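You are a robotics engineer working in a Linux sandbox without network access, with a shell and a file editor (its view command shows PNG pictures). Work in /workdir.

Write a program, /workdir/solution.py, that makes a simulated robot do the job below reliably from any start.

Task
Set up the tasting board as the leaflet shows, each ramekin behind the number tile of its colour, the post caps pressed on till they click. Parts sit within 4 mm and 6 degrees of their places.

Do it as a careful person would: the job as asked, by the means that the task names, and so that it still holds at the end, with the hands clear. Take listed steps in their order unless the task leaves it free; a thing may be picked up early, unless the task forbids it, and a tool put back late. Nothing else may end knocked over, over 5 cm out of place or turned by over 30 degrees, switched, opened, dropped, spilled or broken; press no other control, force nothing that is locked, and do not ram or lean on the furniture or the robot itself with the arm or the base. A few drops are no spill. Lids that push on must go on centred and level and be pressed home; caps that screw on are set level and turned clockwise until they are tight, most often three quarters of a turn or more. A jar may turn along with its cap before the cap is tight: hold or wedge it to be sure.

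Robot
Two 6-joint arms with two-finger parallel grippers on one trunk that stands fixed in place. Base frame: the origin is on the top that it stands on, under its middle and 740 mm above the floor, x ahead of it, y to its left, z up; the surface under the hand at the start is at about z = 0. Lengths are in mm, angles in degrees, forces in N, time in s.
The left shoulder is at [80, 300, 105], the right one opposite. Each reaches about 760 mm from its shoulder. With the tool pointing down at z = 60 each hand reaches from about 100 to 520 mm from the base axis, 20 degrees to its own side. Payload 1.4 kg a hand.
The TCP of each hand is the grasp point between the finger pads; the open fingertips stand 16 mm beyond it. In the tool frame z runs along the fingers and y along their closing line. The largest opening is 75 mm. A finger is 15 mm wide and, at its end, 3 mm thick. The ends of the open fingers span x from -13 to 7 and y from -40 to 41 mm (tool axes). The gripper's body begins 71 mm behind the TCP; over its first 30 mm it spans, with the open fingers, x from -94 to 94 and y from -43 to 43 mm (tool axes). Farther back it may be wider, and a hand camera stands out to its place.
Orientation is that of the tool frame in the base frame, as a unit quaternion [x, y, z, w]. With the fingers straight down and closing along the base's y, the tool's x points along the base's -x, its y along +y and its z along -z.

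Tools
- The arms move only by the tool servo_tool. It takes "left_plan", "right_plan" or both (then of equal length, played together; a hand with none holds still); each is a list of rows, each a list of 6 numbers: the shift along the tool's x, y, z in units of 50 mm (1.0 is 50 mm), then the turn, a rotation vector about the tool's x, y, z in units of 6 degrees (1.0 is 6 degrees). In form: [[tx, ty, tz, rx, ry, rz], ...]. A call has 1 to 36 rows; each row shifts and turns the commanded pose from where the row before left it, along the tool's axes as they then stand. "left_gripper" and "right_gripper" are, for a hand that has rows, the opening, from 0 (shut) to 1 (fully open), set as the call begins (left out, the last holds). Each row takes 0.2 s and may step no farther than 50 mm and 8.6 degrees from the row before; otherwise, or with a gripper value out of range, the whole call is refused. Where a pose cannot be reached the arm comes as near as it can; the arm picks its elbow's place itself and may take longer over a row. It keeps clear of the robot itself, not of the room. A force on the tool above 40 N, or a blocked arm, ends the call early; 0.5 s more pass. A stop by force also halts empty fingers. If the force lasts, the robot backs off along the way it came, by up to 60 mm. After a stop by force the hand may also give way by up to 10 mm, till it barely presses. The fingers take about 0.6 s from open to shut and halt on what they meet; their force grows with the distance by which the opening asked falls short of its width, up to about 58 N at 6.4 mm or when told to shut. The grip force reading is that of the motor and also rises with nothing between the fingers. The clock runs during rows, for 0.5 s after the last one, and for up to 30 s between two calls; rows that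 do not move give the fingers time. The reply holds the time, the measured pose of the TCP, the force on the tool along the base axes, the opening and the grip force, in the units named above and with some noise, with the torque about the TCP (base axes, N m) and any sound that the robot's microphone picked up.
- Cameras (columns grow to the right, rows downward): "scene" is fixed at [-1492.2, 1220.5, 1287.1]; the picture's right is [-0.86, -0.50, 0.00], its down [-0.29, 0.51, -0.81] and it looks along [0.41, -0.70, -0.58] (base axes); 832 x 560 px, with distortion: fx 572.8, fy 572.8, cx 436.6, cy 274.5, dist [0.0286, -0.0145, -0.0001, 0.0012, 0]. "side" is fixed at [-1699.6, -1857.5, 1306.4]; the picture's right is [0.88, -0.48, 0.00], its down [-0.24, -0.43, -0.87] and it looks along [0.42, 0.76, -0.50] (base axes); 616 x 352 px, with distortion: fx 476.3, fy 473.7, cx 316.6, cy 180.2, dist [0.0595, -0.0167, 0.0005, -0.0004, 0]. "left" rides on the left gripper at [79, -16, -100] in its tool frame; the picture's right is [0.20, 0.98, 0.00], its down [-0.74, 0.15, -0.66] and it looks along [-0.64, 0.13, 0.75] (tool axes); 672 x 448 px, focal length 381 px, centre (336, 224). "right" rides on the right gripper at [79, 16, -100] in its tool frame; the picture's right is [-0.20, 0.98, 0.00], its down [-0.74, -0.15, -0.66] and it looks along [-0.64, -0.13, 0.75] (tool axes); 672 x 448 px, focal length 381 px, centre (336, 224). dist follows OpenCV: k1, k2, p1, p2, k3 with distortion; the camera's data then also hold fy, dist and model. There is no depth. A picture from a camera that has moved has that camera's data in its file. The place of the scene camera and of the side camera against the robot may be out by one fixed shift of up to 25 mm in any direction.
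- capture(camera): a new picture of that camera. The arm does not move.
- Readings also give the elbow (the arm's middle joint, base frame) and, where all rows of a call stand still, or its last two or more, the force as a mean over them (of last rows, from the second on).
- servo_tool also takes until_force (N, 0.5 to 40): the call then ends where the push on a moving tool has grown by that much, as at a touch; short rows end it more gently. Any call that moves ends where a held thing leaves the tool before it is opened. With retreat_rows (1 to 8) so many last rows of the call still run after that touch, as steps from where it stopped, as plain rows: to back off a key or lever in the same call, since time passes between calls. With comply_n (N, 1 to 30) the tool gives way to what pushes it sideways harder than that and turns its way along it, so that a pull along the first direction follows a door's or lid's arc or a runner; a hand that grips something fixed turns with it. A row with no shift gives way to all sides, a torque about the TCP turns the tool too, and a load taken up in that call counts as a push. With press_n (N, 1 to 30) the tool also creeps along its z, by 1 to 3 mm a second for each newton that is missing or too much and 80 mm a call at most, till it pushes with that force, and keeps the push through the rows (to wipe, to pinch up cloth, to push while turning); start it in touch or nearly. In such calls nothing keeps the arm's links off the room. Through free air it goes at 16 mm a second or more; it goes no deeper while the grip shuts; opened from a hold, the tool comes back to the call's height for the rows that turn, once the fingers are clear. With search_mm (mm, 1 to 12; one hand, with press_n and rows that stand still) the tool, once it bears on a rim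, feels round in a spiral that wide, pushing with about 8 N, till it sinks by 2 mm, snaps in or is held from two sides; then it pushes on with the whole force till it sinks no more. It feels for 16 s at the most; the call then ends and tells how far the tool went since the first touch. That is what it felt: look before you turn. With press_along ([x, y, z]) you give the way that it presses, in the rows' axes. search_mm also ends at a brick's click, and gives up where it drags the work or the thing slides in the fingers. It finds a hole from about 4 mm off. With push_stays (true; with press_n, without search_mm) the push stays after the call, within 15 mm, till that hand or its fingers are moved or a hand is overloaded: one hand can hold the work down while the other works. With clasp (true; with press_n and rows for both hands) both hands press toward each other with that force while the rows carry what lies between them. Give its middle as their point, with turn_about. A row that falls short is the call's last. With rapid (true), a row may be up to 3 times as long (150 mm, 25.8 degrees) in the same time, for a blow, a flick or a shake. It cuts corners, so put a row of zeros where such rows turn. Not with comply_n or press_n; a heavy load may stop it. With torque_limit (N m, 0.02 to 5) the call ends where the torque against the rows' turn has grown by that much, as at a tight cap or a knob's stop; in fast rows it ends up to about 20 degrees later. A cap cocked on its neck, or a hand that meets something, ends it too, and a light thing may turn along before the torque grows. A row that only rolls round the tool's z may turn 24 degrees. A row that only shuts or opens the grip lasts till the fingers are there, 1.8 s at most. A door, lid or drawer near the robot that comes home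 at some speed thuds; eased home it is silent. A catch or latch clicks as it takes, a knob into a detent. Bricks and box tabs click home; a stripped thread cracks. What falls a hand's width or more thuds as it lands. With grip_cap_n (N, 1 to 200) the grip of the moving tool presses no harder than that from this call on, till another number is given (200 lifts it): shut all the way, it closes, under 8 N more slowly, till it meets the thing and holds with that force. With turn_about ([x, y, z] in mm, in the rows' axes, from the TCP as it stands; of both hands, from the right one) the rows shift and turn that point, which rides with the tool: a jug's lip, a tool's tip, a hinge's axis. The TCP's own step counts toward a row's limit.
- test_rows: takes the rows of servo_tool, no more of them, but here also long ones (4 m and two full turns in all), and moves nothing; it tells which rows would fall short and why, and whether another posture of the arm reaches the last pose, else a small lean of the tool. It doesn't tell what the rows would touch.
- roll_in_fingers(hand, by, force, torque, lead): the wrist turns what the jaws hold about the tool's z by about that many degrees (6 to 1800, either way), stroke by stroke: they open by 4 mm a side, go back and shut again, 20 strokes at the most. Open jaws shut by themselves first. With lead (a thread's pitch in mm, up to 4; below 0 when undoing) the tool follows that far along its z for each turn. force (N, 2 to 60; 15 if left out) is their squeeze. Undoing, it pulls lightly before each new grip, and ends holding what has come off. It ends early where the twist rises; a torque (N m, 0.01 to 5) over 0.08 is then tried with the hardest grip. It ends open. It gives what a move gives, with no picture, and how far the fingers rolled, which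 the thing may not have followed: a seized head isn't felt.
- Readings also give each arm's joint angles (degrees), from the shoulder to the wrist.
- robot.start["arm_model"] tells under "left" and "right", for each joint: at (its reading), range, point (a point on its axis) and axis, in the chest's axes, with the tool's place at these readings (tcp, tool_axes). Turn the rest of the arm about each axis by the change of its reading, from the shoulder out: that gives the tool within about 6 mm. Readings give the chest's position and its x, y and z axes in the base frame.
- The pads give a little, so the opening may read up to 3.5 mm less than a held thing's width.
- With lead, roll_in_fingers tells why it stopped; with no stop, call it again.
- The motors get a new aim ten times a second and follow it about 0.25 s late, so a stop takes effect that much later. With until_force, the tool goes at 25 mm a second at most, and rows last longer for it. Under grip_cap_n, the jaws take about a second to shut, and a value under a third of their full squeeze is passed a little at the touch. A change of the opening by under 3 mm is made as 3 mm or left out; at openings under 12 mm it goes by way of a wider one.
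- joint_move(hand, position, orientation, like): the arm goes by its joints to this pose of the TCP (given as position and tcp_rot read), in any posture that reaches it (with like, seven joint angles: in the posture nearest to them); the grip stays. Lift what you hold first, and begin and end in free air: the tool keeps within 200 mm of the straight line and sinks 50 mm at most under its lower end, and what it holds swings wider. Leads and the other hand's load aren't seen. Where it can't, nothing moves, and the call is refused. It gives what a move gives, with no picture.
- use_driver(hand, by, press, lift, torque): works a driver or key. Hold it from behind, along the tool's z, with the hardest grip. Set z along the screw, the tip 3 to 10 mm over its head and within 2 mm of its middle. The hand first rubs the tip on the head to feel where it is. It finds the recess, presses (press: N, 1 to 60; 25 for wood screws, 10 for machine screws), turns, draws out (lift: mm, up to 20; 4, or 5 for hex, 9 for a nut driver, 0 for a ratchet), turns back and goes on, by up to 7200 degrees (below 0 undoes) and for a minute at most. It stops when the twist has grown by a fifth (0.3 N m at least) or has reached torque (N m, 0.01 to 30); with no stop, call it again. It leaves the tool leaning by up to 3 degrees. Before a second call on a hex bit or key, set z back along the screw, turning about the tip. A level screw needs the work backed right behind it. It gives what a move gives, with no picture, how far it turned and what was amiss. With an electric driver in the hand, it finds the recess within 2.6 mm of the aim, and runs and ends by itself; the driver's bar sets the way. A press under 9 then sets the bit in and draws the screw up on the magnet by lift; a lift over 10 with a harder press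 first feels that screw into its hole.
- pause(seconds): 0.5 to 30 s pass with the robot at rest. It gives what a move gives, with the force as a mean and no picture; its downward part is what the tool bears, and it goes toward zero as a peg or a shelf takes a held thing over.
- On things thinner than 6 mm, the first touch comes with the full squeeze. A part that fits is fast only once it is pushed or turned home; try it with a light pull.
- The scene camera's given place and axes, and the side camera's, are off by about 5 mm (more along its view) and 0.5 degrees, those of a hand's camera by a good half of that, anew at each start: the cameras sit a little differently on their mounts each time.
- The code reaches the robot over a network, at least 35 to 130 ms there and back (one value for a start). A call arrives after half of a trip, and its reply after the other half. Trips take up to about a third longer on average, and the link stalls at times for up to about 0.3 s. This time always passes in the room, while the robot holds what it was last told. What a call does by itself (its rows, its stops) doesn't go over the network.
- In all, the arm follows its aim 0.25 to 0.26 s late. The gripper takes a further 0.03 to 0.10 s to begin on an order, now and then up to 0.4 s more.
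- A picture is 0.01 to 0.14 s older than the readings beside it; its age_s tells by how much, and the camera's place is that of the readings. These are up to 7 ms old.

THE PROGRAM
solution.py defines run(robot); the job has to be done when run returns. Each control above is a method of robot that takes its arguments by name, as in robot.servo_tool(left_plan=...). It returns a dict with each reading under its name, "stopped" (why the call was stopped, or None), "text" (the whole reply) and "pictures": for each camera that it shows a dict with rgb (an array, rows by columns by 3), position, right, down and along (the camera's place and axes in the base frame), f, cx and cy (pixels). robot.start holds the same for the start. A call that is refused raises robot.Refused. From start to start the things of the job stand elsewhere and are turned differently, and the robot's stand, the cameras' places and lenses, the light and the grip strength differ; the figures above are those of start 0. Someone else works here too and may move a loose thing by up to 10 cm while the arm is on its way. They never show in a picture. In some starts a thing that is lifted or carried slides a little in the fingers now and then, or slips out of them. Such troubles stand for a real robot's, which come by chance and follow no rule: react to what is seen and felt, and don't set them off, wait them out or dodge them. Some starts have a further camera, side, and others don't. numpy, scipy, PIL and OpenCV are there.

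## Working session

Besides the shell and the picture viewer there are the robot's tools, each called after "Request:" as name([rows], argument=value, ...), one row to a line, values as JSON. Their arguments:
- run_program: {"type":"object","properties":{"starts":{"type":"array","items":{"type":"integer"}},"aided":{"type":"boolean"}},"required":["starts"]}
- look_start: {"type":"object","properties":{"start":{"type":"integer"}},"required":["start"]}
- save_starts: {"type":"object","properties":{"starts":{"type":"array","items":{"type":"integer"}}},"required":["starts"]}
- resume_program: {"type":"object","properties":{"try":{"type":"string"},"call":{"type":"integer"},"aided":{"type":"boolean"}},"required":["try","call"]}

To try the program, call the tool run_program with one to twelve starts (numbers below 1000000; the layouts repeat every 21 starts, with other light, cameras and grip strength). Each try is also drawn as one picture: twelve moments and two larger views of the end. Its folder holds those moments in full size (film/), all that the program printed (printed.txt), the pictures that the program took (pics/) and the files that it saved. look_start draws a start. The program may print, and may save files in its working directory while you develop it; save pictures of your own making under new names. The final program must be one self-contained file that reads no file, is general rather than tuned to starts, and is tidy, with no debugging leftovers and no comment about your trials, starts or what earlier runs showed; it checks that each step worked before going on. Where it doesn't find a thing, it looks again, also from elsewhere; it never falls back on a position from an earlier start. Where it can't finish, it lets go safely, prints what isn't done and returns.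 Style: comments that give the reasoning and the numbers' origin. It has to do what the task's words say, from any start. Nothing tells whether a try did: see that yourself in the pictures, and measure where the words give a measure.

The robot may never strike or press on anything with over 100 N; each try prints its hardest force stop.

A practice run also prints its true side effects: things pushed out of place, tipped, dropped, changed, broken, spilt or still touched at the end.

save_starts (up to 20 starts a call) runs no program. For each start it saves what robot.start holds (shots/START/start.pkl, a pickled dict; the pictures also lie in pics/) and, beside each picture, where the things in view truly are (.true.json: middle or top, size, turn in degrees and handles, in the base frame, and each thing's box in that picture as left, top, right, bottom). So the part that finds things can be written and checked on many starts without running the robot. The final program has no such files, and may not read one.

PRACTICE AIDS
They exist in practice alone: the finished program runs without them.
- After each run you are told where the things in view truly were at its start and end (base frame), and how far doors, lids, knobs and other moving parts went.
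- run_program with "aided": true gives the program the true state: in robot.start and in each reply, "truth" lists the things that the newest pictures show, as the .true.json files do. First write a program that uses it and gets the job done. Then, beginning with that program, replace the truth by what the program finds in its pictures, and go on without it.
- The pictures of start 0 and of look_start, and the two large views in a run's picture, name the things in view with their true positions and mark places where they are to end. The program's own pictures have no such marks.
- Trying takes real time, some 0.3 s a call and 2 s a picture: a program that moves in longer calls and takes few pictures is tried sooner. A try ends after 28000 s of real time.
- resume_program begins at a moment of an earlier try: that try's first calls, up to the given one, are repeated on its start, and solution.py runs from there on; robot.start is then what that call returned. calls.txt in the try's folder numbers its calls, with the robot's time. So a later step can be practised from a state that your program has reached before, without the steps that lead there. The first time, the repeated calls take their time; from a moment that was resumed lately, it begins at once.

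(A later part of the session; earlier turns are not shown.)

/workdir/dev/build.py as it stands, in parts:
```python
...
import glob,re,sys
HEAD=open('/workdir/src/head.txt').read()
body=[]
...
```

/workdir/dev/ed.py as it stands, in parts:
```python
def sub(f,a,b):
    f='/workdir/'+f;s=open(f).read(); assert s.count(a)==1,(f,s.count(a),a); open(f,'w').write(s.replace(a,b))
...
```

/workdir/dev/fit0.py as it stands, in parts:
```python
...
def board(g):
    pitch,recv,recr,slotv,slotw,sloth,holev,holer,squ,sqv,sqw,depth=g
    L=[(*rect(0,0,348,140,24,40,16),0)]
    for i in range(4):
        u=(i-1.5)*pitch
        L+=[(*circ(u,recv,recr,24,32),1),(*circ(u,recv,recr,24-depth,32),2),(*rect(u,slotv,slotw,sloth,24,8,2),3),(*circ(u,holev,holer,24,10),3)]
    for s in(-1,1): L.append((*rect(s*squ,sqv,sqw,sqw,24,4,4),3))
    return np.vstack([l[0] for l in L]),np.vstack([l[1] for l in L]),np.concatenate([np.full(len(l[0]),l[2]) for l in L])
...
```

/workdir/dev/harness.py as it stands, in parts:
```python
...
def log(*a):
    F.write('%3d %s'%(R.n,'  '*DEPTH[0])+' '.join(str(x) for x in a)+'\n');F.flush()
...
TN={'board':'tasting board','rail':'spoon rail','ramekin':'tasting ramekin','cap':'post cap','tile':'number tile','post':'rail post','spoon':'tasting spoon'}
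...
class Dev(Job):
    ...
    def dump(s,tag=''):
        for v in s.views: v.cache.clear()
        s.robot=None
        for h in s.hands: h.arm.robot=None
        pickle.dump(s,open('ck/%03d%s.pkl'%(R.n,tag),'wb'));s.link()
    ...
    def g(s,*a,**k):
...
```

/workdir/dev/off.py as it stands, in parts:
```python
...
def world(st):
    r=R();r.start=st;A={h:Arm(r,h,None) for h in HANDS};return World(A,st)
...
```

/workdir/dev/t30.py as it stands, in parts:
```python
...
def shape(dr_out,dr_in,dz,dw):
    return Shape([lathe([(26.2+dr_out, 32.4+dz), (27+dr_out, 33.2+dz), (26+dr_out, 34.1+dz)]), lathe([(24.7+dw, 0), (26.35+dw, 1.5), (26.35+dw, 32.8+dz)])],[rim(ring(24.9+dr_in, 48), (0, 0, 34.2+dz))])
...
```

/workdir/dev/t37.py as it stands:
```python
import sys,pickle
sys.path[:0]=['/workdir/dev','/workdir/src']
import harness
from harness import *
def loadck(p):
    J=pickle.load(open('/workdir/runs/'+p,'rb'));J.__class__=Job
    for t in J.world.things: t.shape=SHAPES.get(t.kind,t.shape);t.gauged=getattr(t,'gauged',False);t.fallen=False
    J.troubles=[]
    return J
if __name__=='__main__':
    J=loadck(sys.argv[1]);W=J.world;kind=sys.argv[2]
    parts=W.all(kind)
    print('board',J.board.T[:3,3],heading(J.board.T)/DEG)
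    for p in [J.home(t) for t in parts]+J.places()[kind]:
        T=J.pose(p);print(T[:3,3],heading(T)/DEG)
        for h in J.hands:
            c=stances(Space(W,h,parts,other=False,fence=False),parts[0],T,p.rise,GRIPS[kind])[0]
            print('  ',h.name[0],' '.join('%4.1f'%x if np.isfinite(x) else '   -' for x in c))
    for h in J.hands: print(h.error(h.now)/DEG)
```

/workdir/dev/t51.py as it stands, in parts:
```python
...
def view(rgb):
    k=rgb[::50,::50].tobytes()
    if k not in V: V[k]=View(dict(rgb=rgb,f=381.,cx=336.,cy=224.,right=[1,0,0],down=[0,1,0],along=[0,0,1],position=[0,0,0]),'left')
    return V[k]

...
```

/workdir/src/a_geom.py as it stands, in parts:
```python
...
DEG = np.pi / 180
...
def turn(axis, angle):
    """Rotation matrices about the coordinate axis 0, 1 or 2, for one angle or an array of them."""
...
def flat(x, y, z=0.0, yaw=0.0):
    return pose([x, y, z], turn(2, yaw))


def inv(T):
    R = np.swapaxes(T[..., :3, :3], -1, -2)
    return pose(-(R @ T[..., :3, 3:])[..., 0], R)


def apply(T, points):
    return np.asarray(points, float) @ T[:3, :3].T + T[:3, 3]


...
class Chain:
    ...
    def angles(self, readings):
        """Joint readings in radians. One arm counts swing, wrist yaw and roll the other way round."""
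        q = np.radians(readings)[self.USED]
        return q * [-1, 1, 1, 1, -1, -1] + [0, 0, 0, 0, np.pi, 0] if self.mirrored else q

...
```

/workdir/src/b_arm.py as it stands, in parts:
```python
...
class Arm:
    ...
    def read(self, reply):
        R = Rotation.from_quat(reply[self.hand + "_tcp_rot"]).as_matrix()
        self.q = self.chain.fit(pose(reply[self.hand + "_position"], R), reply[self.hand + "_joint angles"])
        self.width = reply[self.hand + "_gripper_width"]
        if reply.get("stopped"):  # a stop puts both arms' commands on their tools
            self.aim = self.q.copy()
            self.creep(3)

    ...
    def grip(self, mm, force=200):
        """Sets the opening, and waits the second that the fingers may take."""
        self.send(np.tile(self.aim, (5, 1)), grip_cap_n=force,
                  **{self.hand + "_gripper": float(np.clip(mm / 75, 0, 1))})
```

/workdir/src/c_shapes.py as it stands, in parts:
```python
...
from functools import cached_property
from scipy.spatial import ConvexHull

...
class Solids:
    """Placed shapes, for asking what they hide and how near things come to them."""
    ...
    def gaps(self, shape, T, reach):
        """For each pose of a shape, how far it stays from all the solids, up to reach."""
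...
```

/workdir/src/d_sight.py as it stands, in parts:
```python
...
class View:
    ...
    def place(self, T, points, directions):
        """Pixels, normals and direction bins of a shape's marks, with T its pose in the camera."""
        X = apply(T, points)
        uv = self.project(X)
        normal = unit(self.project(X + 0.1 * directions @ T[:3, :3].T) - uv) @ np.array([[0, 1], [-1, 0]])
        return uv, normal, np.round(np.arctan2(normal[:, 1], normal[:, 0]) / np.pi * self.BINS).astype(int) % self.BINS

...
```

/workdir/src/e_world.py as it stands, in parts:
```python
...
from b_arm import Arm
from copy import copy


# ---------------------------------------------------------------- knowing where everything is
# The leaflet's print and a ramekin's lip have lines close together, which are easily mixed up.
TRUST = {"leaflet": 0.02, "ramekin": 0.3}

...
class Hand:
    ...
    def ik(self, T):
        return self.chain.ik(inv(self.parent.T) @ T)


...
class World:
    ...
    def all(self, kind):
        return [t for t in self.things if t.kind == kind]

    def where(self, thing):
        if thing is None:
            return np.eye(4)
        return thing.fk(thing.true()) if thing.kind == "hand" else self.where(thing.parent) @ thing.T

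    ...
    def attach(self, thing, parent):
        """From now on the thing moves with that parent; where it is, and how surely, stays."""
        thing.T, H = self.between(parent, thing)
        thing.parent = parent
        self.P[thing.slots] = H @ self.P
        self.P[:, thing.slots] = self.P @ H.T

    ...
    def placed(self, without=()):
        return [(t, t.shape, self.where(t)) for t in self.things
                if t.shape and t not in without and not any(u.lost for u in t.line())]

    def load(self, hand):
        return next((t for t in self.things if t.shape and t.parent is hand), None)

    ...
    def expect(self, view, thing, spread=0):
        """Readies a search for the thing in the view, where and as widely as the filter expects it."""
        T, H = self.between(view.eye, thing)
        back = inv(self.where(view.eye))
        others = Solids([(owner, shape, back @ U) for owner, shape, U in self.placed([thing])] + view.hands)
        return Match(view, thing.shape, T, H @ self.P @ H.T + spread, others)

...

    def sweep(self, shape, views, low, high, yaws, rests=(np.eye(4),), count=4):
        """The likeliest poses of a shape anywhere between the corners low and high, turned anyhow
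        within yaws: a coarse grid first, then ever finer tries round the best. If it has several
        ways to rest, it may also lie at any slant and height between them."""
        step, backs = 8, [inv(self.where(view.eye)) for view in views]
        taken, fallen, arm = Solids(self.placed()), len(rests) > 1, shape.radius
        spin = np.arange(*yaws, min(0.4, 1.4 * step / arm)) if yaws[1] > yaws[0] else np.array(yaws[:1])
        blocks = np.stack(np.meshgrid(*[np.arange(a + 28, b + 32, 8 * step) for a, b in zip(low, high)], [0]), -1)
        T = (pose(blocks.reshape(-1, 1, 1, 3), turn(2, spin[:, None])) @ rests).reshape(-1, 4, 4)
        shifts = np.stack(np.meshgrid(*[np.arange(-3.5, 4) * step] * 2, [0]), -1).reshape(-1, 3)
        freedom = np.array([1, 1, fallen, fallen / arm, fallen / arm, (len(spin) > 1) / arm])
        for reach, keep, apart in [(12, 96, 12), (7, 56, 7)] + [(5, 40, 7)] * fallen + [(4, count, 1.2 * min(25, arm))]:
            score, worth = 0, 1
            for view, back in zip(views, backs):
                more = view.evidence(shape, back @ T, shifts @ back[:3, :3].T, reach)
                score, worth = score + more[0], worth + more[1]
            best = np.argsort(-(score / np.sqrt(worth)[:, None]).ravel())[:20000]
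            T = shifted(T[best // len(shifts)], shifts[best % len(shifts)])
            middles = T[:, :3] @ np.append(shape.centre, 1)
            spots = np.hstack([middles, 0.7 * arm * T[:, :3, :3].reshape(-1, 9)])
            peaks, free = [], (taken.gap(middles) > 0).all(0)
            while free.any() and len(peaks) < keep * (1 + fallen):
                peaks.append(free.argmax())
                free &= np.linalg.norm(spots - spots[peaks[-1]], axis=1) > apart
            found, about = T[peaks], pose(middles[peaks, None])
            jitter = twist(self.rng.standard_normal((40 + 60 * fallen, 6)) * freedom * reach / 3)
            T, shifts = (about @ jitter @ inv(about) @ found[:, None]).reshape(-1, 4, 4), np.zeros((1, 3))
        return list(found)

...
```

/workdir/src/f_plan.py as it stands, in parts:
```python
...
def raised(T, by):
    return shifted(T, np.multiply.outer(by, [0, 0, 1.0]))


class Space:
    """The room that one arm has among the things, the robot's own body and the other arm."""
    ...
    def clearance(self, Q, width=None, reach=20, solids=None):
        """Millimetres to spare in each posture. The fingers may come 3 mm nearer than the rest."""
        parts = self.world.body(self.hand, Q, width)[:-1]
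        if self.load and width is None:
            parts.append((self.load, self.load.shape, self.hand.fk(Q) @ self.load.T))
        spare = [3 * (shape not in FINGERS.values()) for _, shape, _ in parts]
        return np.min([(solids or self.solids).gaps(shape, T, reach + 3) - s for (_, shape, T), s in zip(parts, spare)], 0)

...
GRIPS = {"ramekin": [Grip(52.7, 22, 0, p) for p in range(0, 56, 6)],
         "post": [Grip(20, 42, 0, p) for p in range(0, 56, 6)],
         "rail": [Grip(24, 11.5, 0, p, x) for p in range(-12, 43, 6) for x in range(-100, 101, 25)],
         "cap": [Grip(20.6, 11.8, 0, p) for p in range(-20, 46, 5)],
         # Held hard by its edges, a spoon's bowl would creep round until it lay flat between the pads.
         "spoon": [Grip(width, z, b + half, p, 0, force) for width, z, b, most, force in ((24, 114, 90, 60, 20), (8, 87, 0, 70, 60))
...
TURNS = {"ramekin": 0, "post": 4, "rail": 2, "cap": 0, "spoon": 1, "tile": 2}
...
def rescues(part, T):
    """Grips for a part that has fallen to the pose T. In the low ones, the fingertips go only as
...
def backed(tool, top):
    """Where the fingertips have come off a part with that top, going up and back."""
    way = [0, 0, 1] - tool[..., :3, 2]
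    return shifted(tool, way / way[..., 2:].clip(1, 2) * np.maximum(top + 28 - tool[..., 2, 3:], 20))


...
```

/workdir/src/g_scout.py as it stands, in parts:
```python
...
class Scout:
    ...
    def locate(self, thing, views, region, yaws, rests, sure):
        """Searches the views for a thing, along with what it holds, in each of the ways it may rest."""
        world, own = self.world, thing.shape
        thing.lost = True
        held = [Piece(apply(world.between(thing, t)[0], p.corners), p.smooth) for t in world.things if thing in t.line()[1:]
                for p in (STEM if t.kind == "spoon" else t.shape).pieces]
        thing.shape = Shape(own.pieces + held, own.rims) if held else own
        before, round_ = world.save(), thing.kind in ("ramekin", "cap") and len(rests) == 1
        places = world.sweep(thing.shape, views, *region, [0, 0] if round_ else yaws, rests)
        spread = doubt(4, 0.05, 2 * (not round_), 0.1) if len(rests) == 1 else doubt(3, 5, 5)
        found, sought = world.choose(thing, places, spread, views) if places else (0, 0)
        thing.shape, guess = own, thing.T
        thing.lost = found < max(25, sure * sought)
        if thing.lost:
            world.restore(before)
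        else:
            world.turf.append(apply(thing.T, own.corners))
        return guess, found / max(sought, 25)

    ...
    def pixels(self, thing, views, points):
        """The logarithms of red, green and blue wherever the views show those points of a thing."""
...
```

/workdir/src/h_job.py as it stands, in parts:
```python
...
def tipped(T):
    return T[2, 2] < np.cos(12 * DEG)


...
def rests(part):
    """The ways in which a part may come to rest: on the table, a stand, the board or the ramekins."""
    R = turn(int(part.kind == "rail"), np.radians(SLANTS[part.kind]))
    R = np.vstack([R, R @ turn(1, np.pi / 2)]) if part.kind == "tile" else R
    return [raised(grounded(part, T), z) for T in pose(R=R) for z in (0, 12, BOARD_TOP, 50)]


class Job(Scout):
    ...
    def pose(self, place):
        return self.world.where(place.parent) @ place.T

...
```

```bash
cd /workdir/dev; cat > t68.py <<'E'
from t37 import *
import f_plan
def best_gap(J,part,extra_open=0):
    W=J.world;T=W.where(part)
    grips=GRIPS[part.kind]+(rescues(part,T) if tipped(T) else [])
    for hand in J.hands:
        space=Space(W,hand,[part],other=False,fence=False)
        turns=TURNS[part.kind] or 24
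        tools = T @ pose(R=turn(2, np.arange(turns)[:, None] * 2 * np.pi / turns)) @ [grip.tool for grip in grips]
        away = backed(tools, apply(T, part.shape.corners)[:, 2].max())
        down = raised(tools, [4 * grip.low for grip in grips])
        Q = hand.ik(np.array([down, (tools + away) / 2, away, raised(tools, 6), raised(tools, 12)]))
        room=hand.room(Q).min(0);able=(room>5)&(tools[...,2,2]<-.32)
        op=np.broadcast_to([g.opening+extra_open for g in grips],able.shape)
        if able.any():
            G=np.array([space.clearance(q[able],op[able],8) for q in Q]);k=G.min(0).argmax()
            print('  ',hand.name,'able',able.sum(),'best gaps',G[:,k],grips[np.nonzero(able)[1][k]].name)
        else: print('  ',hand.name,'unreachable; best room',room.max(), (hand.room(Q[0])).max())
for c in sys.argv[1:]:
    s,n,kind=c.split('/');J=loadck('026_start%s/ck/%s.pkl'%(s,n))
    for p in J.world.all(kind):
        if not p.parent:
            print(c,apply(inv(J.board.T)@J.world.where(p),p.shape.centre),(inv(J.board.T)@J.world.where(p))[:3,2],apply(J.world.where(p),p.shape.centre));best_gap(J,p);best_gap(J,p,-6)
E
python3 t68.py 42/287/cap 50/266/cap 47/438/spoon 47/793/tile 45/617/spoon 56/188/post; cd ..; for s in 43 48 59; do echo $s; tail -c 1500 runs/026_start$s/printed.txt; done
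```

```text
42/287/cap [-254.42 -179.76    9.33] [0. 0. 1.] [235.62 261.96   9.01]
   left able 208 best gaps [4.31 8.   8.   8.   8.  ] (20.6, 0, 0, 0)
   right able 22 best gaps [2.43 8.   8.   8.   8.  ] (20.6, 0, 45, 0)
   left able 208 best gaps [4.31 8.   8.   8.   8.  ] (20.6, 0, 0, 0)
   right able 22 best gaps [2.43 8.   8.   8.   8.  ] (20.6, 0, 45, 0)
50/266/cap [-1.57 -9.41 33.17] [-0.  0.  1.] [353.02  29.33  33.18]
   left able 179 best gaps [0.6  2.72 3.53 2.64 4.46] (20.6, 0, 15, 0)
   right able 151 best gaps [0.4  3.38 4.43 1.09 2.86] (20.6, 0, 20, 0)
   left able 179 best gaps [-0.32  2.54  3.53  1.02  2.07] (20.6, 0, 30, 0)
   right able 151 best gaps [0.28 2.22 3.67 1.95 2.17] (20.6, 0, 25, 0)
56/188/post [179.06  79.22  18.91] [-0.93  0.21  0.3 ] [ 563.08 -114.01   19.1 ]
   left able 3 best gaps [-24.42  -5.42  -3.24 -18.42 -12.42] (20, 180, 81, 12)
   right able 30 best gaps [-5.28 -2.03  5.93 -4.88  1.12] (20, 0, 36, 12)
   left able 3 best gaps [-24.42  -5.42  -3.23 -18.42 -12.42] (20, 180, 81, 12)
   right able 30 best gaps [-2.96 -2.03  5.93 -2.95  1.17] (20, 0, 36, 12)
43
Not in place: cap x 1, spoon x 1; the fingers missed the tile
48
Not in place: cap x 1, spoon x 4, tile x 4; no way is found to get every cap to its place
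59
Not in place: cap x 1; DEVDROP
```

```bash
cd /workdir/dev; cat > t69.py <<'E'
# last truth of unplaced parts in a run, in board frame
import sys,pickle,numpy as np
sys.path[:0]=['/workdir/src']
from a_geom import *
np.set_printoptions(precision=0,suppress=True)
def recs(r):
    with open('/workdir/runs/%s/rec.pkl'%r,'rb') as f:
        while 1:
            try: yield pickle.load(f)
            except EOFError: return
if __name__=='__main__':
  r,name,a,b=sys.argv[1:5];n=-1;B=None
  for call,k,rep in recs(r):
    if isinstance(rep,str): continue
    n+=1
    T=rep.get('truth') or [];T=T.get('things',[]) if isinstance(T,dict) else T
    for t in T:
        if t['name']=='tasting board': B=flat(*t['centre'][:2],0,t['yaw']*DEG)
    if call=='capture' and int(a)<=n<=int(b):
        print(n,[(apply(inv(B),t['centre']),t.get('tilt')) for t in T if name in t['name'] and 'stand' not in t['name'] and 'rail' not in t['name'][-4:]])
    if n>int(b): break
E
python3 t69.py 026_start43 "post cap" 326 346; python3 t69.py 026_start48 "post cap" 286 346;  python3 t69.py 026_start59 "post cap" 382 410
```

```text
331 []
333 []
335 []
337 []
339 []
341 []
343 []
345 []
290 [(array([134.,  57.,  95.]), 0)]
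292 [(array([134.,  57.,  95.]), 0)]
294 []
296 [(array([134.,  57.,  95.]), 0)]
298 []
300 [(array([134.,  57.,  95.]), 0)]
302 []
304 [(array([134.,  57.,  95.]), 0)]
306 [(array([134.,  57.,  95.]), 0)]
308 [(array([134.,  57.,  95.]), 0)]
310 [(array([134.,  57.,  95.]), 0)]
312 [(array([134.,  57.,  95.]), 0)]
314 [(array([134.,  57.,  95.]), 0)]
316 [(array([134.,  57.,  95.]), 0)]
318 []
320 []
322 []
324 []
326 []
386 []
388 []
390 []
392 [(array([-157.,   51.,   95.]), 0)]
394 [(array([-157.,   51.,   95.]), 0)]
396 [(array([-157.,   51.,   95.]), 0)]
398 [(array([-157.,   51.,   95.]), 0)]
400 []
402 [(array([-157.,   51.,   95.]), 0)]
404 []
406 []
408 [(array([-157.,   51.,   95.]), 0)]
410 []
```

```bash
cd /workdir/dev; python3 t68.py 42/287s/cap 47/434s/spoon 47/793s/tile 45/613s/spoon; cat fake.py; cat par.sh; cat t52.py
```

```text
42/287s/cap [-172.4   140.19    9.89] [ 0.91 -0.42  0.  ] [563.8  224.66  10.  ]
   left able 265 best gaps [-2.33 -0.19  0.92 -2.34 -1.72] (20.6, 180, 0, -2.4)
   right able 13 best gaps [-16.09 -14.8  -14.74 -14.98 -14.95] (20.6, 180, 45, 2.9)
   left able 265 best gaps [-2.33 -0.19  2.11 -2.34 -1.72] (20.6, 180, 0, -2.4)
   right able 13 best gaps [-16.09 -14.8  -14.74 -14.98 -14.95] (20.6, 180, 45, 2.9)
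42/287s/cap [-254.42 -179.76    9.33] [0. 0. 1.] [235.62 261.96   9.01]
   left able 208 best gaps [4.31 8.   8.   8.   8.  ] (20.6, 0, 0, 0)
   right able 22 best gaps [2.43 8.   8.   8.   8.  ] (20.6, 0, 45, 0)
   left able 208 best gaps [4.31 8.   8.   8.   8.  ] (20.6, 0, 0, 0)
   right able 22 best gaps [2.43 8.   8.   8.   8.  ] (20.6, 0, 45, 0)
47/434s/spoon [214.18  42.21   3.13] [-0.39 -0.92 -0.01] [ 442.57 -196.29    3.16]
   left able 22 best gaps [-4.47 -3.66 -0.81 -3.89 -2.2 ] (24, 180, 36, 48)
   right able 72 best gaps [-2.31 -1.57  0.07 -2.33 -2.39] (8, 180, 36, -8)
   left able 22 best gaps [-2.85 -0.95  1.95 -1.71  0.43] (24, 180, 36, 48)
   right able 72 best gaps [-1.8  -0.46  2.26 -1.32  0.54] (24, 180, 27, 48)
47/793s/tile [  47.33 -149.71   20.03] [-0.98  0.2   0.01] [259.23 -19.76  20.01]
   left able 20 best gaps [8. 8. 8. 8. 8.] (36, 270, 81, 0)
   right able 44 best gaps [8. 8. 8. 8. 8.] (36, 90, -90, 0)
   left able 20 best gaps [8. 8. 8. 8. 8.] (36, 270, 81, 0)
   right able 44 best gaps [8. 8. 8. 8. 8.] (36, 90, -90, 0)
45/613s/spoon [216.18  44.74  18.67] [ 0.81  0.54 -0.21] [ 475.25 -124.11   18.63]
   left able 34 best gaps [1.17 6.79 8.   3.17 3.9 ] (8, 0, 63, -50)
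   right able 113 best gaps [-0.28  1.04  5.44 -0.28 -0.27] (8, 180, -27, -50)
   left able 34 best gaps [1.92 4.6  8.   2.93 3.42] (8, 0, 54, -50)
   right able 113 best gaps [1.35 2.29 7.35 1.36 1.37] (8, 180, -27, -50)
"""kinematic dry run of the whole job: no pictures, perfect arm"""
from t26 import *
import harness
from harness import name
class M: good=True;share=1;sought=100;found=100
class Fake(Job):
    def play(s,hand,action,*a,**k):
        s.calls+=1
        if action=='follow':
            hand.arm.q=np.array(a[0][-1]);s.world.moved(hand,hand.arm.q)
        if action=='grip': hand.width=a[0] if a[0] else s.w
        s.clicked=action=='push' and getattr(s.world.load(hand),'kind',0)=='cap' or s.clicked
    def slide(s,hand,tool,**k):
        if k.get('free')==False and not s.world.load(hand): tool=raised(tool,2.5)
        super().slide(hand,tool,**k)
    def seek(s,part,views):
        T=part.T;c=apply(T,part.shape.centre);part.lost=False
        part.T=flat(*c[:2]) if T[2,2]>.8 else flat(*c[:2],LYING[part.kind][0],np.arctan2(T[1,2],T[0,2]))@laid(part,T)
    def look(s,hand): s.looks+=1;return {t:M for t in s.world.things if t.shape}
    def take(s,hand,part,grip):
        s.w=grip.width;s.out+=' %s%s%d'%(hand.name[0].upper(),part.kind[:2],np.arccos(min(1,-grip.tool[2,2]))/DEG);return super().take(hand,part,grip)
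    def watch(s,*a):
        s.val=0;r=super().watch(*a);s.out+='(%s)'%('--' if r is None else '%.1f'%s.val);return r
    def peer(s,target,worth,*a,**k):
        def w(c,v):
            x=worth(c,v);s.val=max(getattr(s,'val',0),x);return x
        return super().peer(target,w,*a,**k)
    def gauge(s,spoon):
        s.world.choose=lambda *a:(100,100);super().gauge(spoon)
    @contextmanager
    def guarded(s):
        n=len(s.troubles)
        with Job.guarded(s): yield
        if len(s.troubles)>n: s.out+=' !!'+s.troubles[-1]
if __name__=='__main__':
  for n in map(int,sys.argv[1:]):
    t0=time.time();J=loadjob(n);J.__class__=Fake;J.out=str(n);J.calls=J.looks=0
    try:
        for kind in J.steps:
            if not J.step(kind): J.out+=' FAILED'
        J.out+=' rev%s'%J.review();J.finish()
    except Exception as e: J.out+=' EXC '+repr(e);import traceback;traceback.print_exc() if not isinstance(e,RuntimeError) else 0
    print(J.out,'calls',J.calls,J.looks,'%.0fs'%(time.time()-t0),flush=True)
#!/bin/bash
export OMP_NUM_THREADS=1
(python3 $1 0 2 4 6 8 10 12 14 16 18 20 > /tmp/a.txt 2>&1 & python3 $1 1 3 5 7 9 11 13 15 17 19 > /tmp/b.txt 2>&1; wait); cat /tmp/a.txt /tmp/b.txt
from fake import *
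import os
def setup(n,kind,seed,how):
    rng=np.random.default_rng(seed*100+n);J=loadjob(n);J.__class__=Fake;J.out='';J.calls=J.looks=0;W=J.world
    for k in J.steps:
        if k==kind: break
        for t,p in zip(sorted(W.all(k),key=lambda t:t.colour or 0),J.steps[k]): t.parent,t.T,t.seat=J.board,p.T,p
    part=rng.choice(W.all(kind));goal=rng.choice([p for p in J.steps[kind] if p.colour==part.colour]);a,b=W.where(part)[:3,3],J.pose(goal)[:3,3]
    S=Solids(W.placed([part]))
    while 1:
        c=a+(b-a)*rng.random()+rng.normal(0,25,3);on=(abs(apply(inv(J.board.T),c))[:2]<[174,70]).all()
        T=flat(*c[:2],24*on,rng.uniform(0,7))@(pose([0,0,LYING[kind][0]])@laid(part,pose(R=turn(0,rng.choice([-1,1])*1.57))) if how=='lie' else pose([0,0,2*part.shape.centre[2]],turn(0,np.pi)))
        if S.gaps(part.shape,raised(T,1.5)[None],5)[0]>0: break
    part.parent,part.T=None,T
    return J,part,'%s %s %d at %s%s yaw %d'%(kind,how,n,c[:2].round(),'B'*int(on),np.arctan2(T[1,2],T[0,2])/DEG)
if __name__=='__main__':
  for n in map(int,sys.argv[1:]):
    for kind,how in eval(os.environ['K']):
        J,part,d=setup(n,kind,1,how);t0=time.time()
        for i in range(5):
            if J.world.where(part)[2,2]>.98 and not isinstance(part.parent,Hand): break
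            with J.guarded():
                J.recover();hand,p,grip,J.target=J.plan(kind);J.take(hand,p,grip);J.put(hand,p,J.target);J.recover();J.out+='F'*bool(p.seat)
            if J.out.count('no way is')>1: break
        if 'no way is' in J.out:
            W=J.world;T=W.where(part);G=GRIPS[kind]+rescues(part,T);n_=lambda wo:sum(np.isfinite(stances(Space(W,h,[part]+wo,other=False,fence=False),part,T,12,G)[0]).sum() for h in J.hands)
            near=[(t,Solids([(t,s,U)]).gaps(part.shape,raised(T,6)[None],99)[0]) for t,s,U in W.placed([part])]
            J.out=J.out.split('!!')[0]+' NOWAY takes %d free %d near '%(n_([]),n_([t for t,g in near]))+' '.join('%s:%d'%(t.kind,g) for t,g in sorted(near,key=lambda a:a[1])[:3] if g<40)
        print(d,J.out.replace('no way is found to get every','NOWAY')[:100],'%.0fs'%(time.time()-t0),flush=True)
```

```bash
cd /workdir/dev; cat > t70.py <<'E'
# dataset of seeks: checkpoint, kind, index of part, number of views, truth per view
from t37 import *
from t69 import recs
import glob,re
out=[]
for r in sorted(glob.glob('/workdir/runs/02[36]_*')):
    r=os.path.basename(r);L=open('/workdir/runs/%s/log.txt'%r).read().split('\n')
    seeks=[];a=None
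    for l in L:
        m=re.match(r' *(\d+) +seek ([a-z]+)',l)
        if m: a=(int(m[1]),m[2])
        m=re.match(r' *(\d+) +at \[(.*?)\] axis',l)
        if m and a: seeks.append((*a,int(m[1]),np.array(m[2].split(),float)));a=None
    n=-1;B=None;caps={}
    for call,k,rep in recs(r):
        if isinstance(rep,str): continue
        n+=1
        T=rep.get('truth') or [];T=T.get('things',[]) if isinstance(T,dict) else T
        for t in T:
            if t['name']=='tasting board': B=flat(*t['centre'][:2],0,t['yaw']*DEG)
        if call=='capture' and B is not None: caps[n]=[(t['name'],apply(inv(B),t['centre']),t.get('tilt')) for t in T]
    for a,kind,b,c in seeks:
        if not os.path.exists('/workdir/runs/%s/ck/%03ds.pkl'%(r,b)) or kind=='junk': continue
        J=loadck('%s/ck/%03ds.pkl'%(r,b));W=J.world;P=W.all(kind)
        i=int(np.argmin([np.linalg.norm(apply(W.where(p),p.shape.centre)-c) for p in P]))
        others=[apply(inv(J.board.T)@W.where(p),p.shape.centre) for p in P+[t for t in W.all('junk') if t.shape] if p is not P[i]]
        tr=[]
        for n in sorted(caps):
            if a<n<=b:
                x=[(p,t) for nm,p,t in caps[n] if nm==TN[kind] and all(np.linalg.norm(p-o)>12 for o in others)]
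                tr.append(x)
        out.append(dict(r=r,a=a,b=b,kind=kind,i=i,tr=tr))
    print(r,len(seeks),end='; ',flush=True)
pickle.dump(out,open('/workdir/data/seeks.pkl','wb'))
print(Counter(o['kind'] for o in out))
E
time python3 t70.py
```

```text
023_start21 2; 023_start31 4; 023_start33 2; 023_start34 7; 023_start35 8; 023_start36 4; 023_start37 5; 023_start38 20; 023_start39 4; 023_start40 2; 023_start41 2; 026_start42 9; 026_start43 8; 026_start45 18; 026_start46 16; 026_start47 8; 026_start48 3; 026_start50 2; 026_start51 7; 026_start53 9; 026_start56 1; 026_start59 8; 026_start62 18; Counter({'cap': 51, 'ramekin': 35, 'tile': 35, 'spoon': 28, 'post': 12, 'rail': 6})
real	0m6.648s
user	0m3.869s
sys	0m2.692s
```

```bash
cd /workdir; cat dev/ed.py; cat > /tmp/e1.py <<'E'
import sys;sys.path.insert(0,'/workdir/dev')
from ed import *
sub('src/e_world.py','from copy import copy\n','from copy import copy\nfrom scipy.spatial import KDTree\n')
sub('src/head.txt','import ConvexHull','import ConvexHull, KDTree')
sub('src/e_world.py','''    def sweep(self''','''    def unexplained(self, view):
        """A copy of the view without the edges of the things whose places are known."""
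        marks = [view.place(m.T, m.points, m.directions) for m in (self.expect(view, t) for t, _, _ in self.placed())]
        uv, normal = (np.vstack([[-99, -99]] + [m[k] for m in marks]) for k in (0, 1))
        gap, k = KDTree(uv).query(view.points)
        keep, rest = (gap > 3) | (np.abs(((view.points - uv[k]) * normal[k]).sum(1)) > 1.3), copy(view)
        rest.points, rest.angles, rest.pixels, rest.cache = view.points[keep], view.angles[keep], view.pixels[keep], {}
        return rest

    def resting(self, shape, T, mm):
        """In which poses the shape touches the table or a thing, give or take some mm. What seems to
        be right on the leaflet is printed there."""
        leaflet = self.all("leaflet")
        ground, sheet = Solids(self.placed(leaflet)), Solids([(t, t.shape, t.T) for t in leaflet])
        ground.bar([[0, 0, 1, 0]])
        middles = T[:, :3] @ np.append(shape.centre, 1)
        return (np.abs(ground.gaps(shape, T, mm) + 2) < mm) & ((sheet.gap(middles) > 10) | (middles[:, 2] < 28)).all(0)

    def sweep(self''')
sub('src/e_world.py','''            peaks, free = [], (taken.gap(middles) > 0).all(0)
''','''            peaks, free = [], (taken.gap(middles) > -4 * fallen).all(0) & (self.resting(shape, T, 2 * reach) if fallen and V&1 else True)
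''')
sub('src/e_world.py','TRUST = {','import os;V=int(os.environ.get("V",3))\nTRUST = {')
sub('src/g_scout.py','''        thing.lost = True
        held =''','''        thing.lost = True
        views = [world.unexplained(view) for view in views] if len(rests) > 1 and V&2 else views
        held =''')
sub('src/h_job.py','for z in (0, 12, BOARD_TOP, 50)]','for z in (0, 12, BOARD_TOP, 50, 86)[:4+(V&1)]]')
E
python3 /tmp/e1.py; cd dev; cat > t71.py <<'E'
from t37 import *
D=pickle.load(open('/workdir/data/seeks.pkl','rb'));rng=np.random.default_rng(0);res=[]
for k,o in enumerate(D):
    if o['kind'] in('rail',) or not o['tr'] or (o['kind'] in('ramekin','tile') and k%2): continue
    off=rng.uniform(-60,60,2)
    for m in sorted({1,min(3,len(o['tr']))}):
        J=loadck('%s/ck/%03ds.pkl'%(o['r'],o['b']));W=J.world;p=W.all(o['kind'])[o['i']]
        views=J.views[-len(o['tr']):][:m];al=[x[0][0] for x in o['tr'] if x]
        c=apply(J.board.T,al[-1]) if al else apply(W.where(p),p.shape.centre)
        W.attach(p,None);t0=time.time()
        T,share=J.locate(p,views,c[:2]+off+[[-130,-130],[130,130]],[-np.pi,np.pi],rests(p),0.1)
        e=apply(T,p.shape.centre);ok=bool(al) and np.linalg.norm(e-c)<22
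        res.append((k,o['kind'],m,any(o['tr'][:m]),ok,share,apply(inv(J.board.T),e),time.time()-t0))
    pickle.dump(res,open('/workdir/data/seek_res%s.pkl'%os.environ['V'],'wb'))
E
cat > t72.py <<'E'
import pickle,sys,numpy as np
S={"ramekin": 0.6, "cap": 0.85,"spoon": 0.55}
R={v:pickle.load(open('/workdir/data/seek_res%s.pkl'%v,'rb')) for v in sys.argv[1:]};n=min(map(len,R.values()))
for kind in('ramekin','post','cap','spoon','tile'):
  for m in(1,3):
    for v,res in R.items():
        r=[x for x in res[:n] if x[1]==kind and (x[2]>1)==(m>1)];s=S.get(kind,.68)
        if r: print(kind,'m',m,'V',v,'n',len(r),'vis',sum(x[3] for x in r),'best-is-right',sum(x[4] for x in r),'accepted right',sum(x[4] and x[5]>s for x in r),'wrong',sum(not x[4] and x[5]>s for x in r),'right',np.percentile([x[5] for x in r if x[4]] or [0],[10,50]).round(2),'wrong',np.percentile([x[5] for x in r if not x[4]] or [0],[50,90,100]).round(2),'t %.1f'%np.mean([x[7] for x in r]))
E
export OMP_NUM_THREADS=1; (V=0 timeout 560 python3 t71.py & V=3 timeout 560 python3 t71.py; wait) 2>&1 | tail; python3 t72.py 0 3
```

```text
def sub(f,a,b):
    f='/workdir/'+f;s=open(f).read(); assert s.count(a)==1,(f,s.count(a),a); open(f,'w').write(s.replace(a,b))
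def between(f,a,b,new):
    """replace from the start of a up to (not including) b"""
    f='/workdir/'+f;s=open(f).read(); assert s.count(a)==1,(f,s.count(a),a); i=s.index(a); j=s.index(b,i+1) if b else len(s); open(f,'w').write(s[:i]+new+s[j:])
ramekin m 1 V 0 n 21 vis 21 best-is-right 18 accepted right 18 wrong 3 right [0.83 0.88] wrong [0.72 0.84 0.87] t 1.1
ramekin m 1 V 3 n 21 vis 21 best-is-right 19 accepted right 19 wrong 1 right [0.81 0.87] wrong [0.57 0.64 0.66] t 3.0
ramekin m 3 V 0 n 19 vis 19 best-is-right 17 accepted right 17 wrong 1 right [0.72 0.8 ] wrong [0.64 0.71 0.73] t 2.1
ramekin m 3 V 3 n 19 vis 19 best-is-right 17 accepted right 17 wrong 1 right [0.74 0.81] wrong [0.54 0.61 0.63] t 4.1
post m 1 V 0 n 9 vis 9 best-is-right 5 accepted right 5 wrong 4 right [0.71 0.84] wrong [0.71 0.74 0.75] t 1.3
post m 1 V 3 n 9 vis 9 best-is-right 8 accepted right 6 wrong 0 right [0.66 0.74] wrong [0.62 0.62 0.62] t 2.4
post m 3 V 0 n 9 vis 9 best-is-right 9 accepted right 7 wrong 0 right [0.59 0.78] wrong [0. 0. 0.] t 2.5
post m 3 V 3 n 9 vis 9 best-is-right 9 accepted right 7 wrong 0 right [0.64 0.76] wrong [0. 0. 0.] t 4.0
cap m 1 V 0 n 38 vis 2 best-is-right 0 accepted right 0 wrong 20 right [0. 0.] wrong [0.89 1.   1.  ] t 0.8
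cap m 1 V 3 n 38 vis 2 best-is-right 0 accepted right 0 wrong 20 right [0. 0.] wrong [0.88 1.   1.  ] t 1.3
cap m 3 V 0 n 38 vis 2 best-is-right 0 accepted right 0 wrong 18 right [0. 0.] wrong [0.83 0.96 1.  ] t 1.6
cap m 3 V 3 n 38 vis 2 best-is-right 2 accepted right 1 wrong 17 right [0.86 0.9 ] wrong [0.83 0.97 1.  ] t 2.2
spoon m 1 V 0 n 17 vis 17 best-is-right 2 accepted right 2 wrong 10 right [0.81 0.83] wrong [0.75 0.87 0.9 ] t 2.0
spoon m 1 V 3 n 17 vis 17 best-is-right 6 accepted right 6 wrong 4 right [0.74 0.78] wrong [0.   0.76 0.98] t 3.2
spoon m 3 V 0 n 17 vis 17 best-is-right 5 accepted right 5 wrong 7 right [0.63 0.74] wrong [0.6  0.84 0.9 ] t 4.4
spoon m 3 V 3 n 17 vis 17 best-is-right 7 accepted right 5 wrong 8 right [0.51 0.73] wrong [0.59 0.7  0.88] t 5.8
tile m 1 V 0 n 10 vis 10 best-is-right 9 accepted right 9 wrong 1 right [0.96 0.97] wrong [0.8 0.8 0.8] t 1.0
tile m 1 V 3 n 10 vis 10 best-is-right 9 accepted right 9 wrong 1 right [0.89 0.97] wrong [0.69 0.69 0.69] t 2.5
tile m 3 V 0 n 10 vis 10 best-is-right 10 accepted right 10 wrong 0 right [0.88 0.94] wrong [0. 0. 0.] t 2.0
tile m 3 V 3 n 10 vis 10 best-is-right 10 accepted right 10 wrong 0 right [0.83 0.91] wrong [0. 0. 0.] t 3.7
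```

```bash
cd /workdir/dev; cat > t73.py <<'E'
from t37 import *
np.set_printoptions(precision=0)
D=pickle.load(open('/workdir/data/seeks.pkl','rb'));R=[pickle.load(open('/workdir/data/seek_res%s.pkl'%v,'rb')) for v in sys.argv[2:]]
for xs in zip(*R):
    k,kind,m=xs[0][:3];o=D[k]
    if kind!=sys.argv[1]: continue
    J=loadck('%s/ck/%03ds.pkl'%(o['r'],o['b']));W=J.world;p=W.all(kind)[o['i']];al=[x[0] for x in o['tr'] if x]
    c=al[-1][0] if al else apply(inv(J.board.T)@W.where(p),p.shape.centre)
    print(k,o['r'][1:3],o['r'][9:],o['b'],'m%d'%m,c,'T%s'%al[-1][1] if al else 'lost' if p.lost else '',*['| %.2f %s'%(x[5],'ok' if np.linalg.norm(x[6]-c)<22 else x[6]) for x in xs])
E
python3 t73.py spoon 0 3; python3 t73.py cap 0 3 | grep -v "ok | .* ok"
```

```text
51 23 38 755 m1 [-47.  69.  79.] T19 | 0.85 [-35.  95.  80.] | 0.77 ok
51 23 38 755 m3 [-47.  69.  79.] T19 | 0.68 [-240. -133.   56.] | 0.77 ok
63 26 42 364 m1 [253.  14.  19.] T76 | 0.85 ok | 0.82 ok
63 26 42 364 m3 [253.  14.  19.] T76 | 0.89 ok | 0.89 ok
64 26 42 382 m1 [256.  15.  19.] T76 | 0.90 [346. 100.  31.] | 0.78 ok
64 26 42 382 m2 [256.  15.  19.] T76 | 0.75 ok | 0.76 ok
65 26 42 506 m1 [103.  82.   4.] T90 | 0.88 [47. 52. 83.] | 0.00 [-63.  90.  62.]
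65 26 42 506 m3 [103.  82.   4.] T90 | 0.00 [184. 161.  53.] | 0.00 [150. 185.  35.]
66 26 42 524 m1 [103.  82.   4.] T90 | 0.71 [217.  92.  76.] | 0.50 [ 78.  71. 104.]
66 26 42 524 m3 [103.  82.   4.] T90 | 0.90 [203.  37.  35.] | 0.58 [ 67.  73. 108.]
71 26 43 453 m1 [-36.  99.   4.] T90 | 0.00 [  6. 181.  76.] | 0.00 [-118.  241.   27.]
71 26 43 453 m3 [-36.  99.   4.] T90 | 0.00 [-277.   59.   77.] | 0.60 [-156.   76.   80.]
91 26 45 594 m1 [214.  46.  17.] T103 | 0.75 [ 268. -120.   58.] | 0.77 ok
91 26 45 594 m3 [214.  46.  17.] T103 | 0.62 ok | 0.60 [297. -87.  36.]
92 26 45 613 m1 [214.  46.  17.] T103 | 0.78 [ 26. -37.  77.] | 0.67 [ 59.  67. 105.]
92 26 45 613 m3 [214.  46.  17.] T103 | 0.74 ok | 0.73 ok
104 26 46 590 m1 [ 247. -127.    4.] T90 | 0.81 ok | 0.71 ok
104 26 46 590 m3 [ 247. -127.    4.] T90 | 0.55 [ 271. -105.    4.] | 0.52 ok
105 26 46 677 m1 [114.  55.  89.] T11 | 0.00 [ 13. 166.  67.] | 0.00 [ 84. 179.  35.]
105 26 46 677 m3 [114.  55.  89.] T11 | 0.62 [211. 111.  72.] | 0.57 [207. 114.  69.]
106 26 46 750 m1 [111.  54.  89.] T9 | 0.78 [67. 14. 57.] | 0.58 [67.  3. 69.]
106 26 46 750 m3 [111.  54.  89.] T9 | 0.80 [66.  9. 61.] | 0.58 [65.  7. 63.]
107 26 46 806 m1 [112.  55.  89.] T12 | 0.00 [304.   5.  67.] | 0.00 [304.   5.  67.]
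107 26 46 806 m3 [112.  55.  89.] T12 | 0.68 [164. 231.  26.] | 0.67 [226. 132.  18.]
108 26 46 818 m1 [112.  55.  89.] T12 | 0.00 [308. -12.  59.] | 0.00 [308. -12.  59.]
108 26 46 818 m3 [112.  55.  89.] T12 | 0.85 [280. -10.  57.] | 0.88 [300.  65.  37.]
114 26 47 393 m1 [99. 34. 28.] T90 | 0.65 [178.  99. 101.] | 0.98 [157.  83.  30.]
114 26 47 393 m3 [99. 34. 28.] T90 | 0.58 [192. -44.  53.] | 0.49 ok
115 26 47 409 m1 [99. 34. 28.] T90 | 0.28 [136.  45.  45.] | 0.00 [-58. 188.  31.]
115 26 47 409 m3 [99. 34. 28.] T90 | 0.00 [ 69. 179.  56.] | 0.00 [ 70. 203.  41.]
116 26 47 434 m1 [99. 34. 28.] T90 | 0.76 [227.  30.  26.] | 0.76 [227.  30.  26.]
116 26 47 434 m3 [99. 34. 28.] T90 | 0.54 [217.  41.   6.] | 0.68 [214.  42.   3.]
126 26 51 426 m1 [204.   9.   4.] T90 | 0.75 [200. -62.  56.] | 0.81 ok
126 26 51 426 m3 [204.   9.   4.] T90 | 0.63 ok | 0.67 ok
37 23 38 425 m1 [-398.  -37.   80.] lost | 0.63 [-391.  -70.   62.] | 0.69 [-479.  -75.   17.]
37 23 38 425 m3 [-398.  -37.   80.] lost | 0.48 [-540. -116.   14.] | 0.48 [-540. -116.   14.]
38 23 38 441 m1 [-398.  -38.   81.] lost | 0.51 [-396. -116.   56.] | 0.58 [-415.  -33.   18.]
38 23 38 441 m3 [-398.  -38.   81.] lost | 0.62 [-421.    8.    9.] | 0.61 [-421.   11.    8.]
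39 23 38 457 m1 [-398.  -39.   81.] lost | 0.54 [-245.  -31.   58.] | 0.55 [-406.  -95.   12.]
39 23 38 457 m3 [-398.  -39.   81.] lost | 0.80 [-433. -140.   65.] | 0.45 [-513.   34.    5.]
40 23 38 481 m1 [-398.  -40.   80.] lost | 0.61 [-422. -176.   63.] | 0.56 [-443.  118.    8.]
40 23 38 481 m3 [-398.  -40.   80.] lost | 0.72 [-459.  127.   -1.] | 0.63 [-447.  120.    7.]
41 23 38 497 m1 [-399.  -40.   80.] lost | 0.70 [-413.   43.   62.] | 0.72 [-408. -172.   18.]
41 23 38 497 m3 [-399.  -40.   80.] lost | 0.64 [-463. -204.   17.] | 0.60 [-464. -207.   10.]
42 23 38 509 m1 [-399.  -40.   80.] lost | 0.52 [-459. -195.   62.] | 0.54 [-469. -110.   14.]
42 23 38 509 m3 [-399.  -40.   80.] lost | 0.53 [-392.  -51.   40.] | 0.49 [-432.   -9.   12.]
43 23 38 523 m1 [-399.  -40.   80.] lost | 0.72 [-464. -143.   24.] | 0.72 [-484. -137.   10.]
43 23 38 523 m3 [-399.  -40.   80.] lost | 0.47 [-425.  -97.   12.] | 0.44 [-431.  -93.   10.]
44 23 38 539 m1 [-399.  -40.   80.] lost | 0.00 [-372.   40.   63.] | 0.00 [-436.  125.    8.]
44 23 38 539 m3 [-399.  -40.   80.] lost | 0.64 [-286.  148.   55.] | 0.56 [-421.  199.   19.]
45 23 38 555 m1 [-399.  -40.   80.] lost | 0.58 [-505. -103.   27.] | 0.60 [-485. -173.   16.]
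45 23 38 555 m3 [-399.  -40.   80.] lost | 0.56 [-193. -133.   64.] | 0.47 [-425.  -52.   17.]
46 23 38 571 m1 [-399.  -40.   80.] lost | 0.71 [-521. -170.   62.] | 0.60 [-598. -155.   20.]
46 23 38 571 m3 [-399.  -40.   80.] lost | 0.53 [-524. -170.   60.] | 0.48 [-442.  -68.    5.]
47 23 38 587 m1 [-398.  -38.   80.] lost | 0.63 [-433. -168.   58.] | 0.52 [-481. -228.    3.]
47 23 38 587 m3 [-398.  -38.   80.] lost | 0.62 [-432. -169.   59.] | 0.59 [-240.   86.   10.]
48 23 38 603 m1 [-399.  -38.   80.] lost | 0.56 [-409.  -69.   39.] | 0.58 [-416.  -10.   23.]
48 23 38 603 m3 [-399.  -38.   80.] lost | 0.53 [-426. -157.   10.] | 0.51 [-425. -157.   10.]
49 23 38 619 m1 [-399.  -39.   80.] lost | 0.56 [-361.  -47.   65.] | 0.55 [-434.  -25.    8.]
49 23 38 619 m3 [-399.  -39.   80.] lost | 0.53 [-417.  -64.   43.] | 0.56 [-529.  -69.   14.]
50 23 38 641 m1 [-399.  -38.   80.] lost | 0.67 [-570. -146.   53.] | 0.53 [-550. -121.   18.]
50 23 38 641 m3 [-399.  -38.   80.] lost | 0.39 [-433. -174.    7.] | 0.39 [-435. -175.    4.]
62 26 42 308 m1 [-199.  -57.    9.]  | 0.80 [-96. -26.  64.] | 1.00 ok
70 26 43 337 m1 [163. 158.  41.]  | 1.00 [157. 132.  55.] | 0.90 [48. 40. 96.]
70 26 43 337 m3 [163. 158.  41.]  | 0.81 ok | 0.88 [48. 40. 96.]
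82 26 45 370 m1 [-225.  -65.   49.] lost | 0.94 [-256.  -56.    7.] | 0.89 [-257.  -55.    7.]
82 26 45 370 m3 [-225.  -65.   49.] lost | 0.86 [-255.  -58.    9.] | 0.86 [-255.  -58.    9.]
83 26 45 380 m1 [-225.  -65.   49.] lost | 0.97 [-210.  -42.   13.] | 0.72 [-255.  -59.   12.]
83 26 45 380 m3 [-225.  -65.   49.] lost | 0.72 [-256.  -57.    9.] | 0.73 [-256.  -57.    9.]
84 26 45 390 m1 [-225.  -65.   49.] lost | 0.93 [-220.  -48.   18.] | 0.69 [-254.  -56.   10.]
84 26 45 390 m3 [-225.  -65.   49.] lost | 0.83 [-256.  -57.    9.] | 0.84 [-256.  -57.    9.]
85 26 45 400 m1 [-211.  -35.   11.]  | 0.98 ok | 0.91 [-256.  -57.   12.]
85 26 45 400 m3 [-211.  -35.   11.]  | 0.82 [-256.  -58.    9.] | 0.82 [-256.  -57.    9.]
119 26 48 302 m1 [134.  57.  95.] T0 | 0.00 [126. 203.   5.] | 0.58 [ 67. -41.  60.]
119 26 48 302 m3 [134.  57.  95.] T0 | 0.91 [155. 126.  41.] | 0.96 ok
120 26 48 316 m1 [134.  57.  95.] T0 | 0.69 [178.  60.  21.] | 0.50 [187.  55.  28.]
120 26 48 316 m3 [134.  57.  95.] T0 | 0.85 [155. 130.  38.] | 0.84 ok
121 26 48 326 m1 [156. 126.  42.]  | 0.00 [132. 141.  23.] | 0.98 [135.  55.  96.]
121 26 48 326 m3 [156. 126.  42.]  | 0.69 ok | 0.96 [136.  55.  96.]
```

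```bash
cd /workdir; for r in 011_start7 012_start7 015_start0 015_start4 020_start1 020_start5 023_start33 023_start35; do echo "== $r"; grep -m1 -B9 "held thing left" runs/$r/log.txt | sed -E 's/dq\[[^]]*\]//; s/err\[[^]]*\]//; s/ +/ /g' | grep -v "truth in" | cut -c1-110 | tail -6; done
```

```text
== 011_start7
223 l ease F [ 0 3 -1] 
223 put left rail grip(w24 p18) at[ 0. 52. 73.]
223 travel left 0
223 make_room right
224 r follow n3 F [1 0 1] E[30.08 -275.38 -62.47 | -0.09 0.11 7.33]
225 TEXT stopped in row 6 (left hand): the held thing left the tool; the commanded pose is now the measured on
== 012_start7
224 l ease F [-1 2 -1] 
224 put left rail grip(w24 p18) at[ 0. 52. 73.]
224 travel left 0
224 make_room right
225 r follow n3 F [-1 0 -1] E[27.88 -276.38 -61.86 | -0.09 0.92 7.14]
226 TEXT stopped in row 6 (left hand): the held thing left the tool; the commanded pose is now the measured on
== 015_start0
1006 peck right spoon at[90. -3. 4.] 27
1007 r follow n1 F [-2 2 -3] E[-0.19 -1.22 30.83 | 0.15 -0.61 -0.06]
1008 r follow n1 F [-1 0 -1] E[0.78 0.92 31.97 | 0.60 -0.66 -0.28]
1009 r follow n1 F [ 0 0 -1] E[0.68 1.28 32.19 | 0.75 -0.65 -0.13]
1010 r follow n1 F [-1 2 -2] E[0.67 0.81 32.05 | 0.64 -0.71 0.09]
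1011 TEXT stopped in row 9 (right hand): the held thing left the tool; the commanded pose is now the measured 
== 015_start4
231 r grip (0, 60) -> 22.8 F [1 1 0] 
232 r follow n1 F [-1 1 -6] 
233 r ease F [0 0 0] 
233 put right rail at[ 0. 52. 74.]
233 travel right 0
234 TEXT stopped in row 8 (right hand): the held thing left the tool; the commanded pose is now the measured o
== 020_start1
137 l grip (0, 60) -> 52.2 F [-4 0 0] 
138 l follow n1 F [ 2 -1 -4] 
139 l ease F [ 1 0 -1] 
139 put left ramekin2 at[38. -6. 16.]
139 travel left 0
140 TEXT stopped in row 7 (left hand): the held thing left the tool; the commanded pose is now the measured on
== 020_start5
 72 l grip (0, 60) -> 52.3 F [0 0 0] 
 73 l follow n1 F [ 0 0 -5] 
 74 l ease F [-2 0 -1] 
 74 put left ramekin0 at[-114. -6. 16.]
 74 travel left 0
 75 TEXT stopped in row 6 (left hand): the held thing left the tool; the commanded pose is now the measured on
== 023_start33
301 r follow n1 F [-2 1 -4] E[2.13 -184.07 -63.32 | -0.78 -0.52 6.37]
302 r ease F [ 1 2 -2] E[2.41 -184.07 -63.79 | -0.72 -0.61 6.36]
302 travel right 0
302 make_room left
303 l follow n3 F [1 0 0] E[2.41 -184.08 -63.79 | -0.72 -0.61 6.36]
304 TEXT stopped in row 6 (right hand): the held thing left the tool; the commanded pose is now the measured o
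== 023_start35
228 l grip (0, 60) -> 52.9 F [2 1 1] 
228 put left ramekin0 at[-114. -6. 16.]
229 l follow n1 F [ 2 -1 -3] E[93.57 53.19 -2.36 | -0.19 0.18 0.00]
230 l ease F [ 1 0 -1] E[92.85 52.78 -3.47 | -0.22 0.17 0.00]
230 travel left 0
231 TEXT stopped in row 9 (left hand): the held thing left the tool; the commanded pose is now the measured on
```

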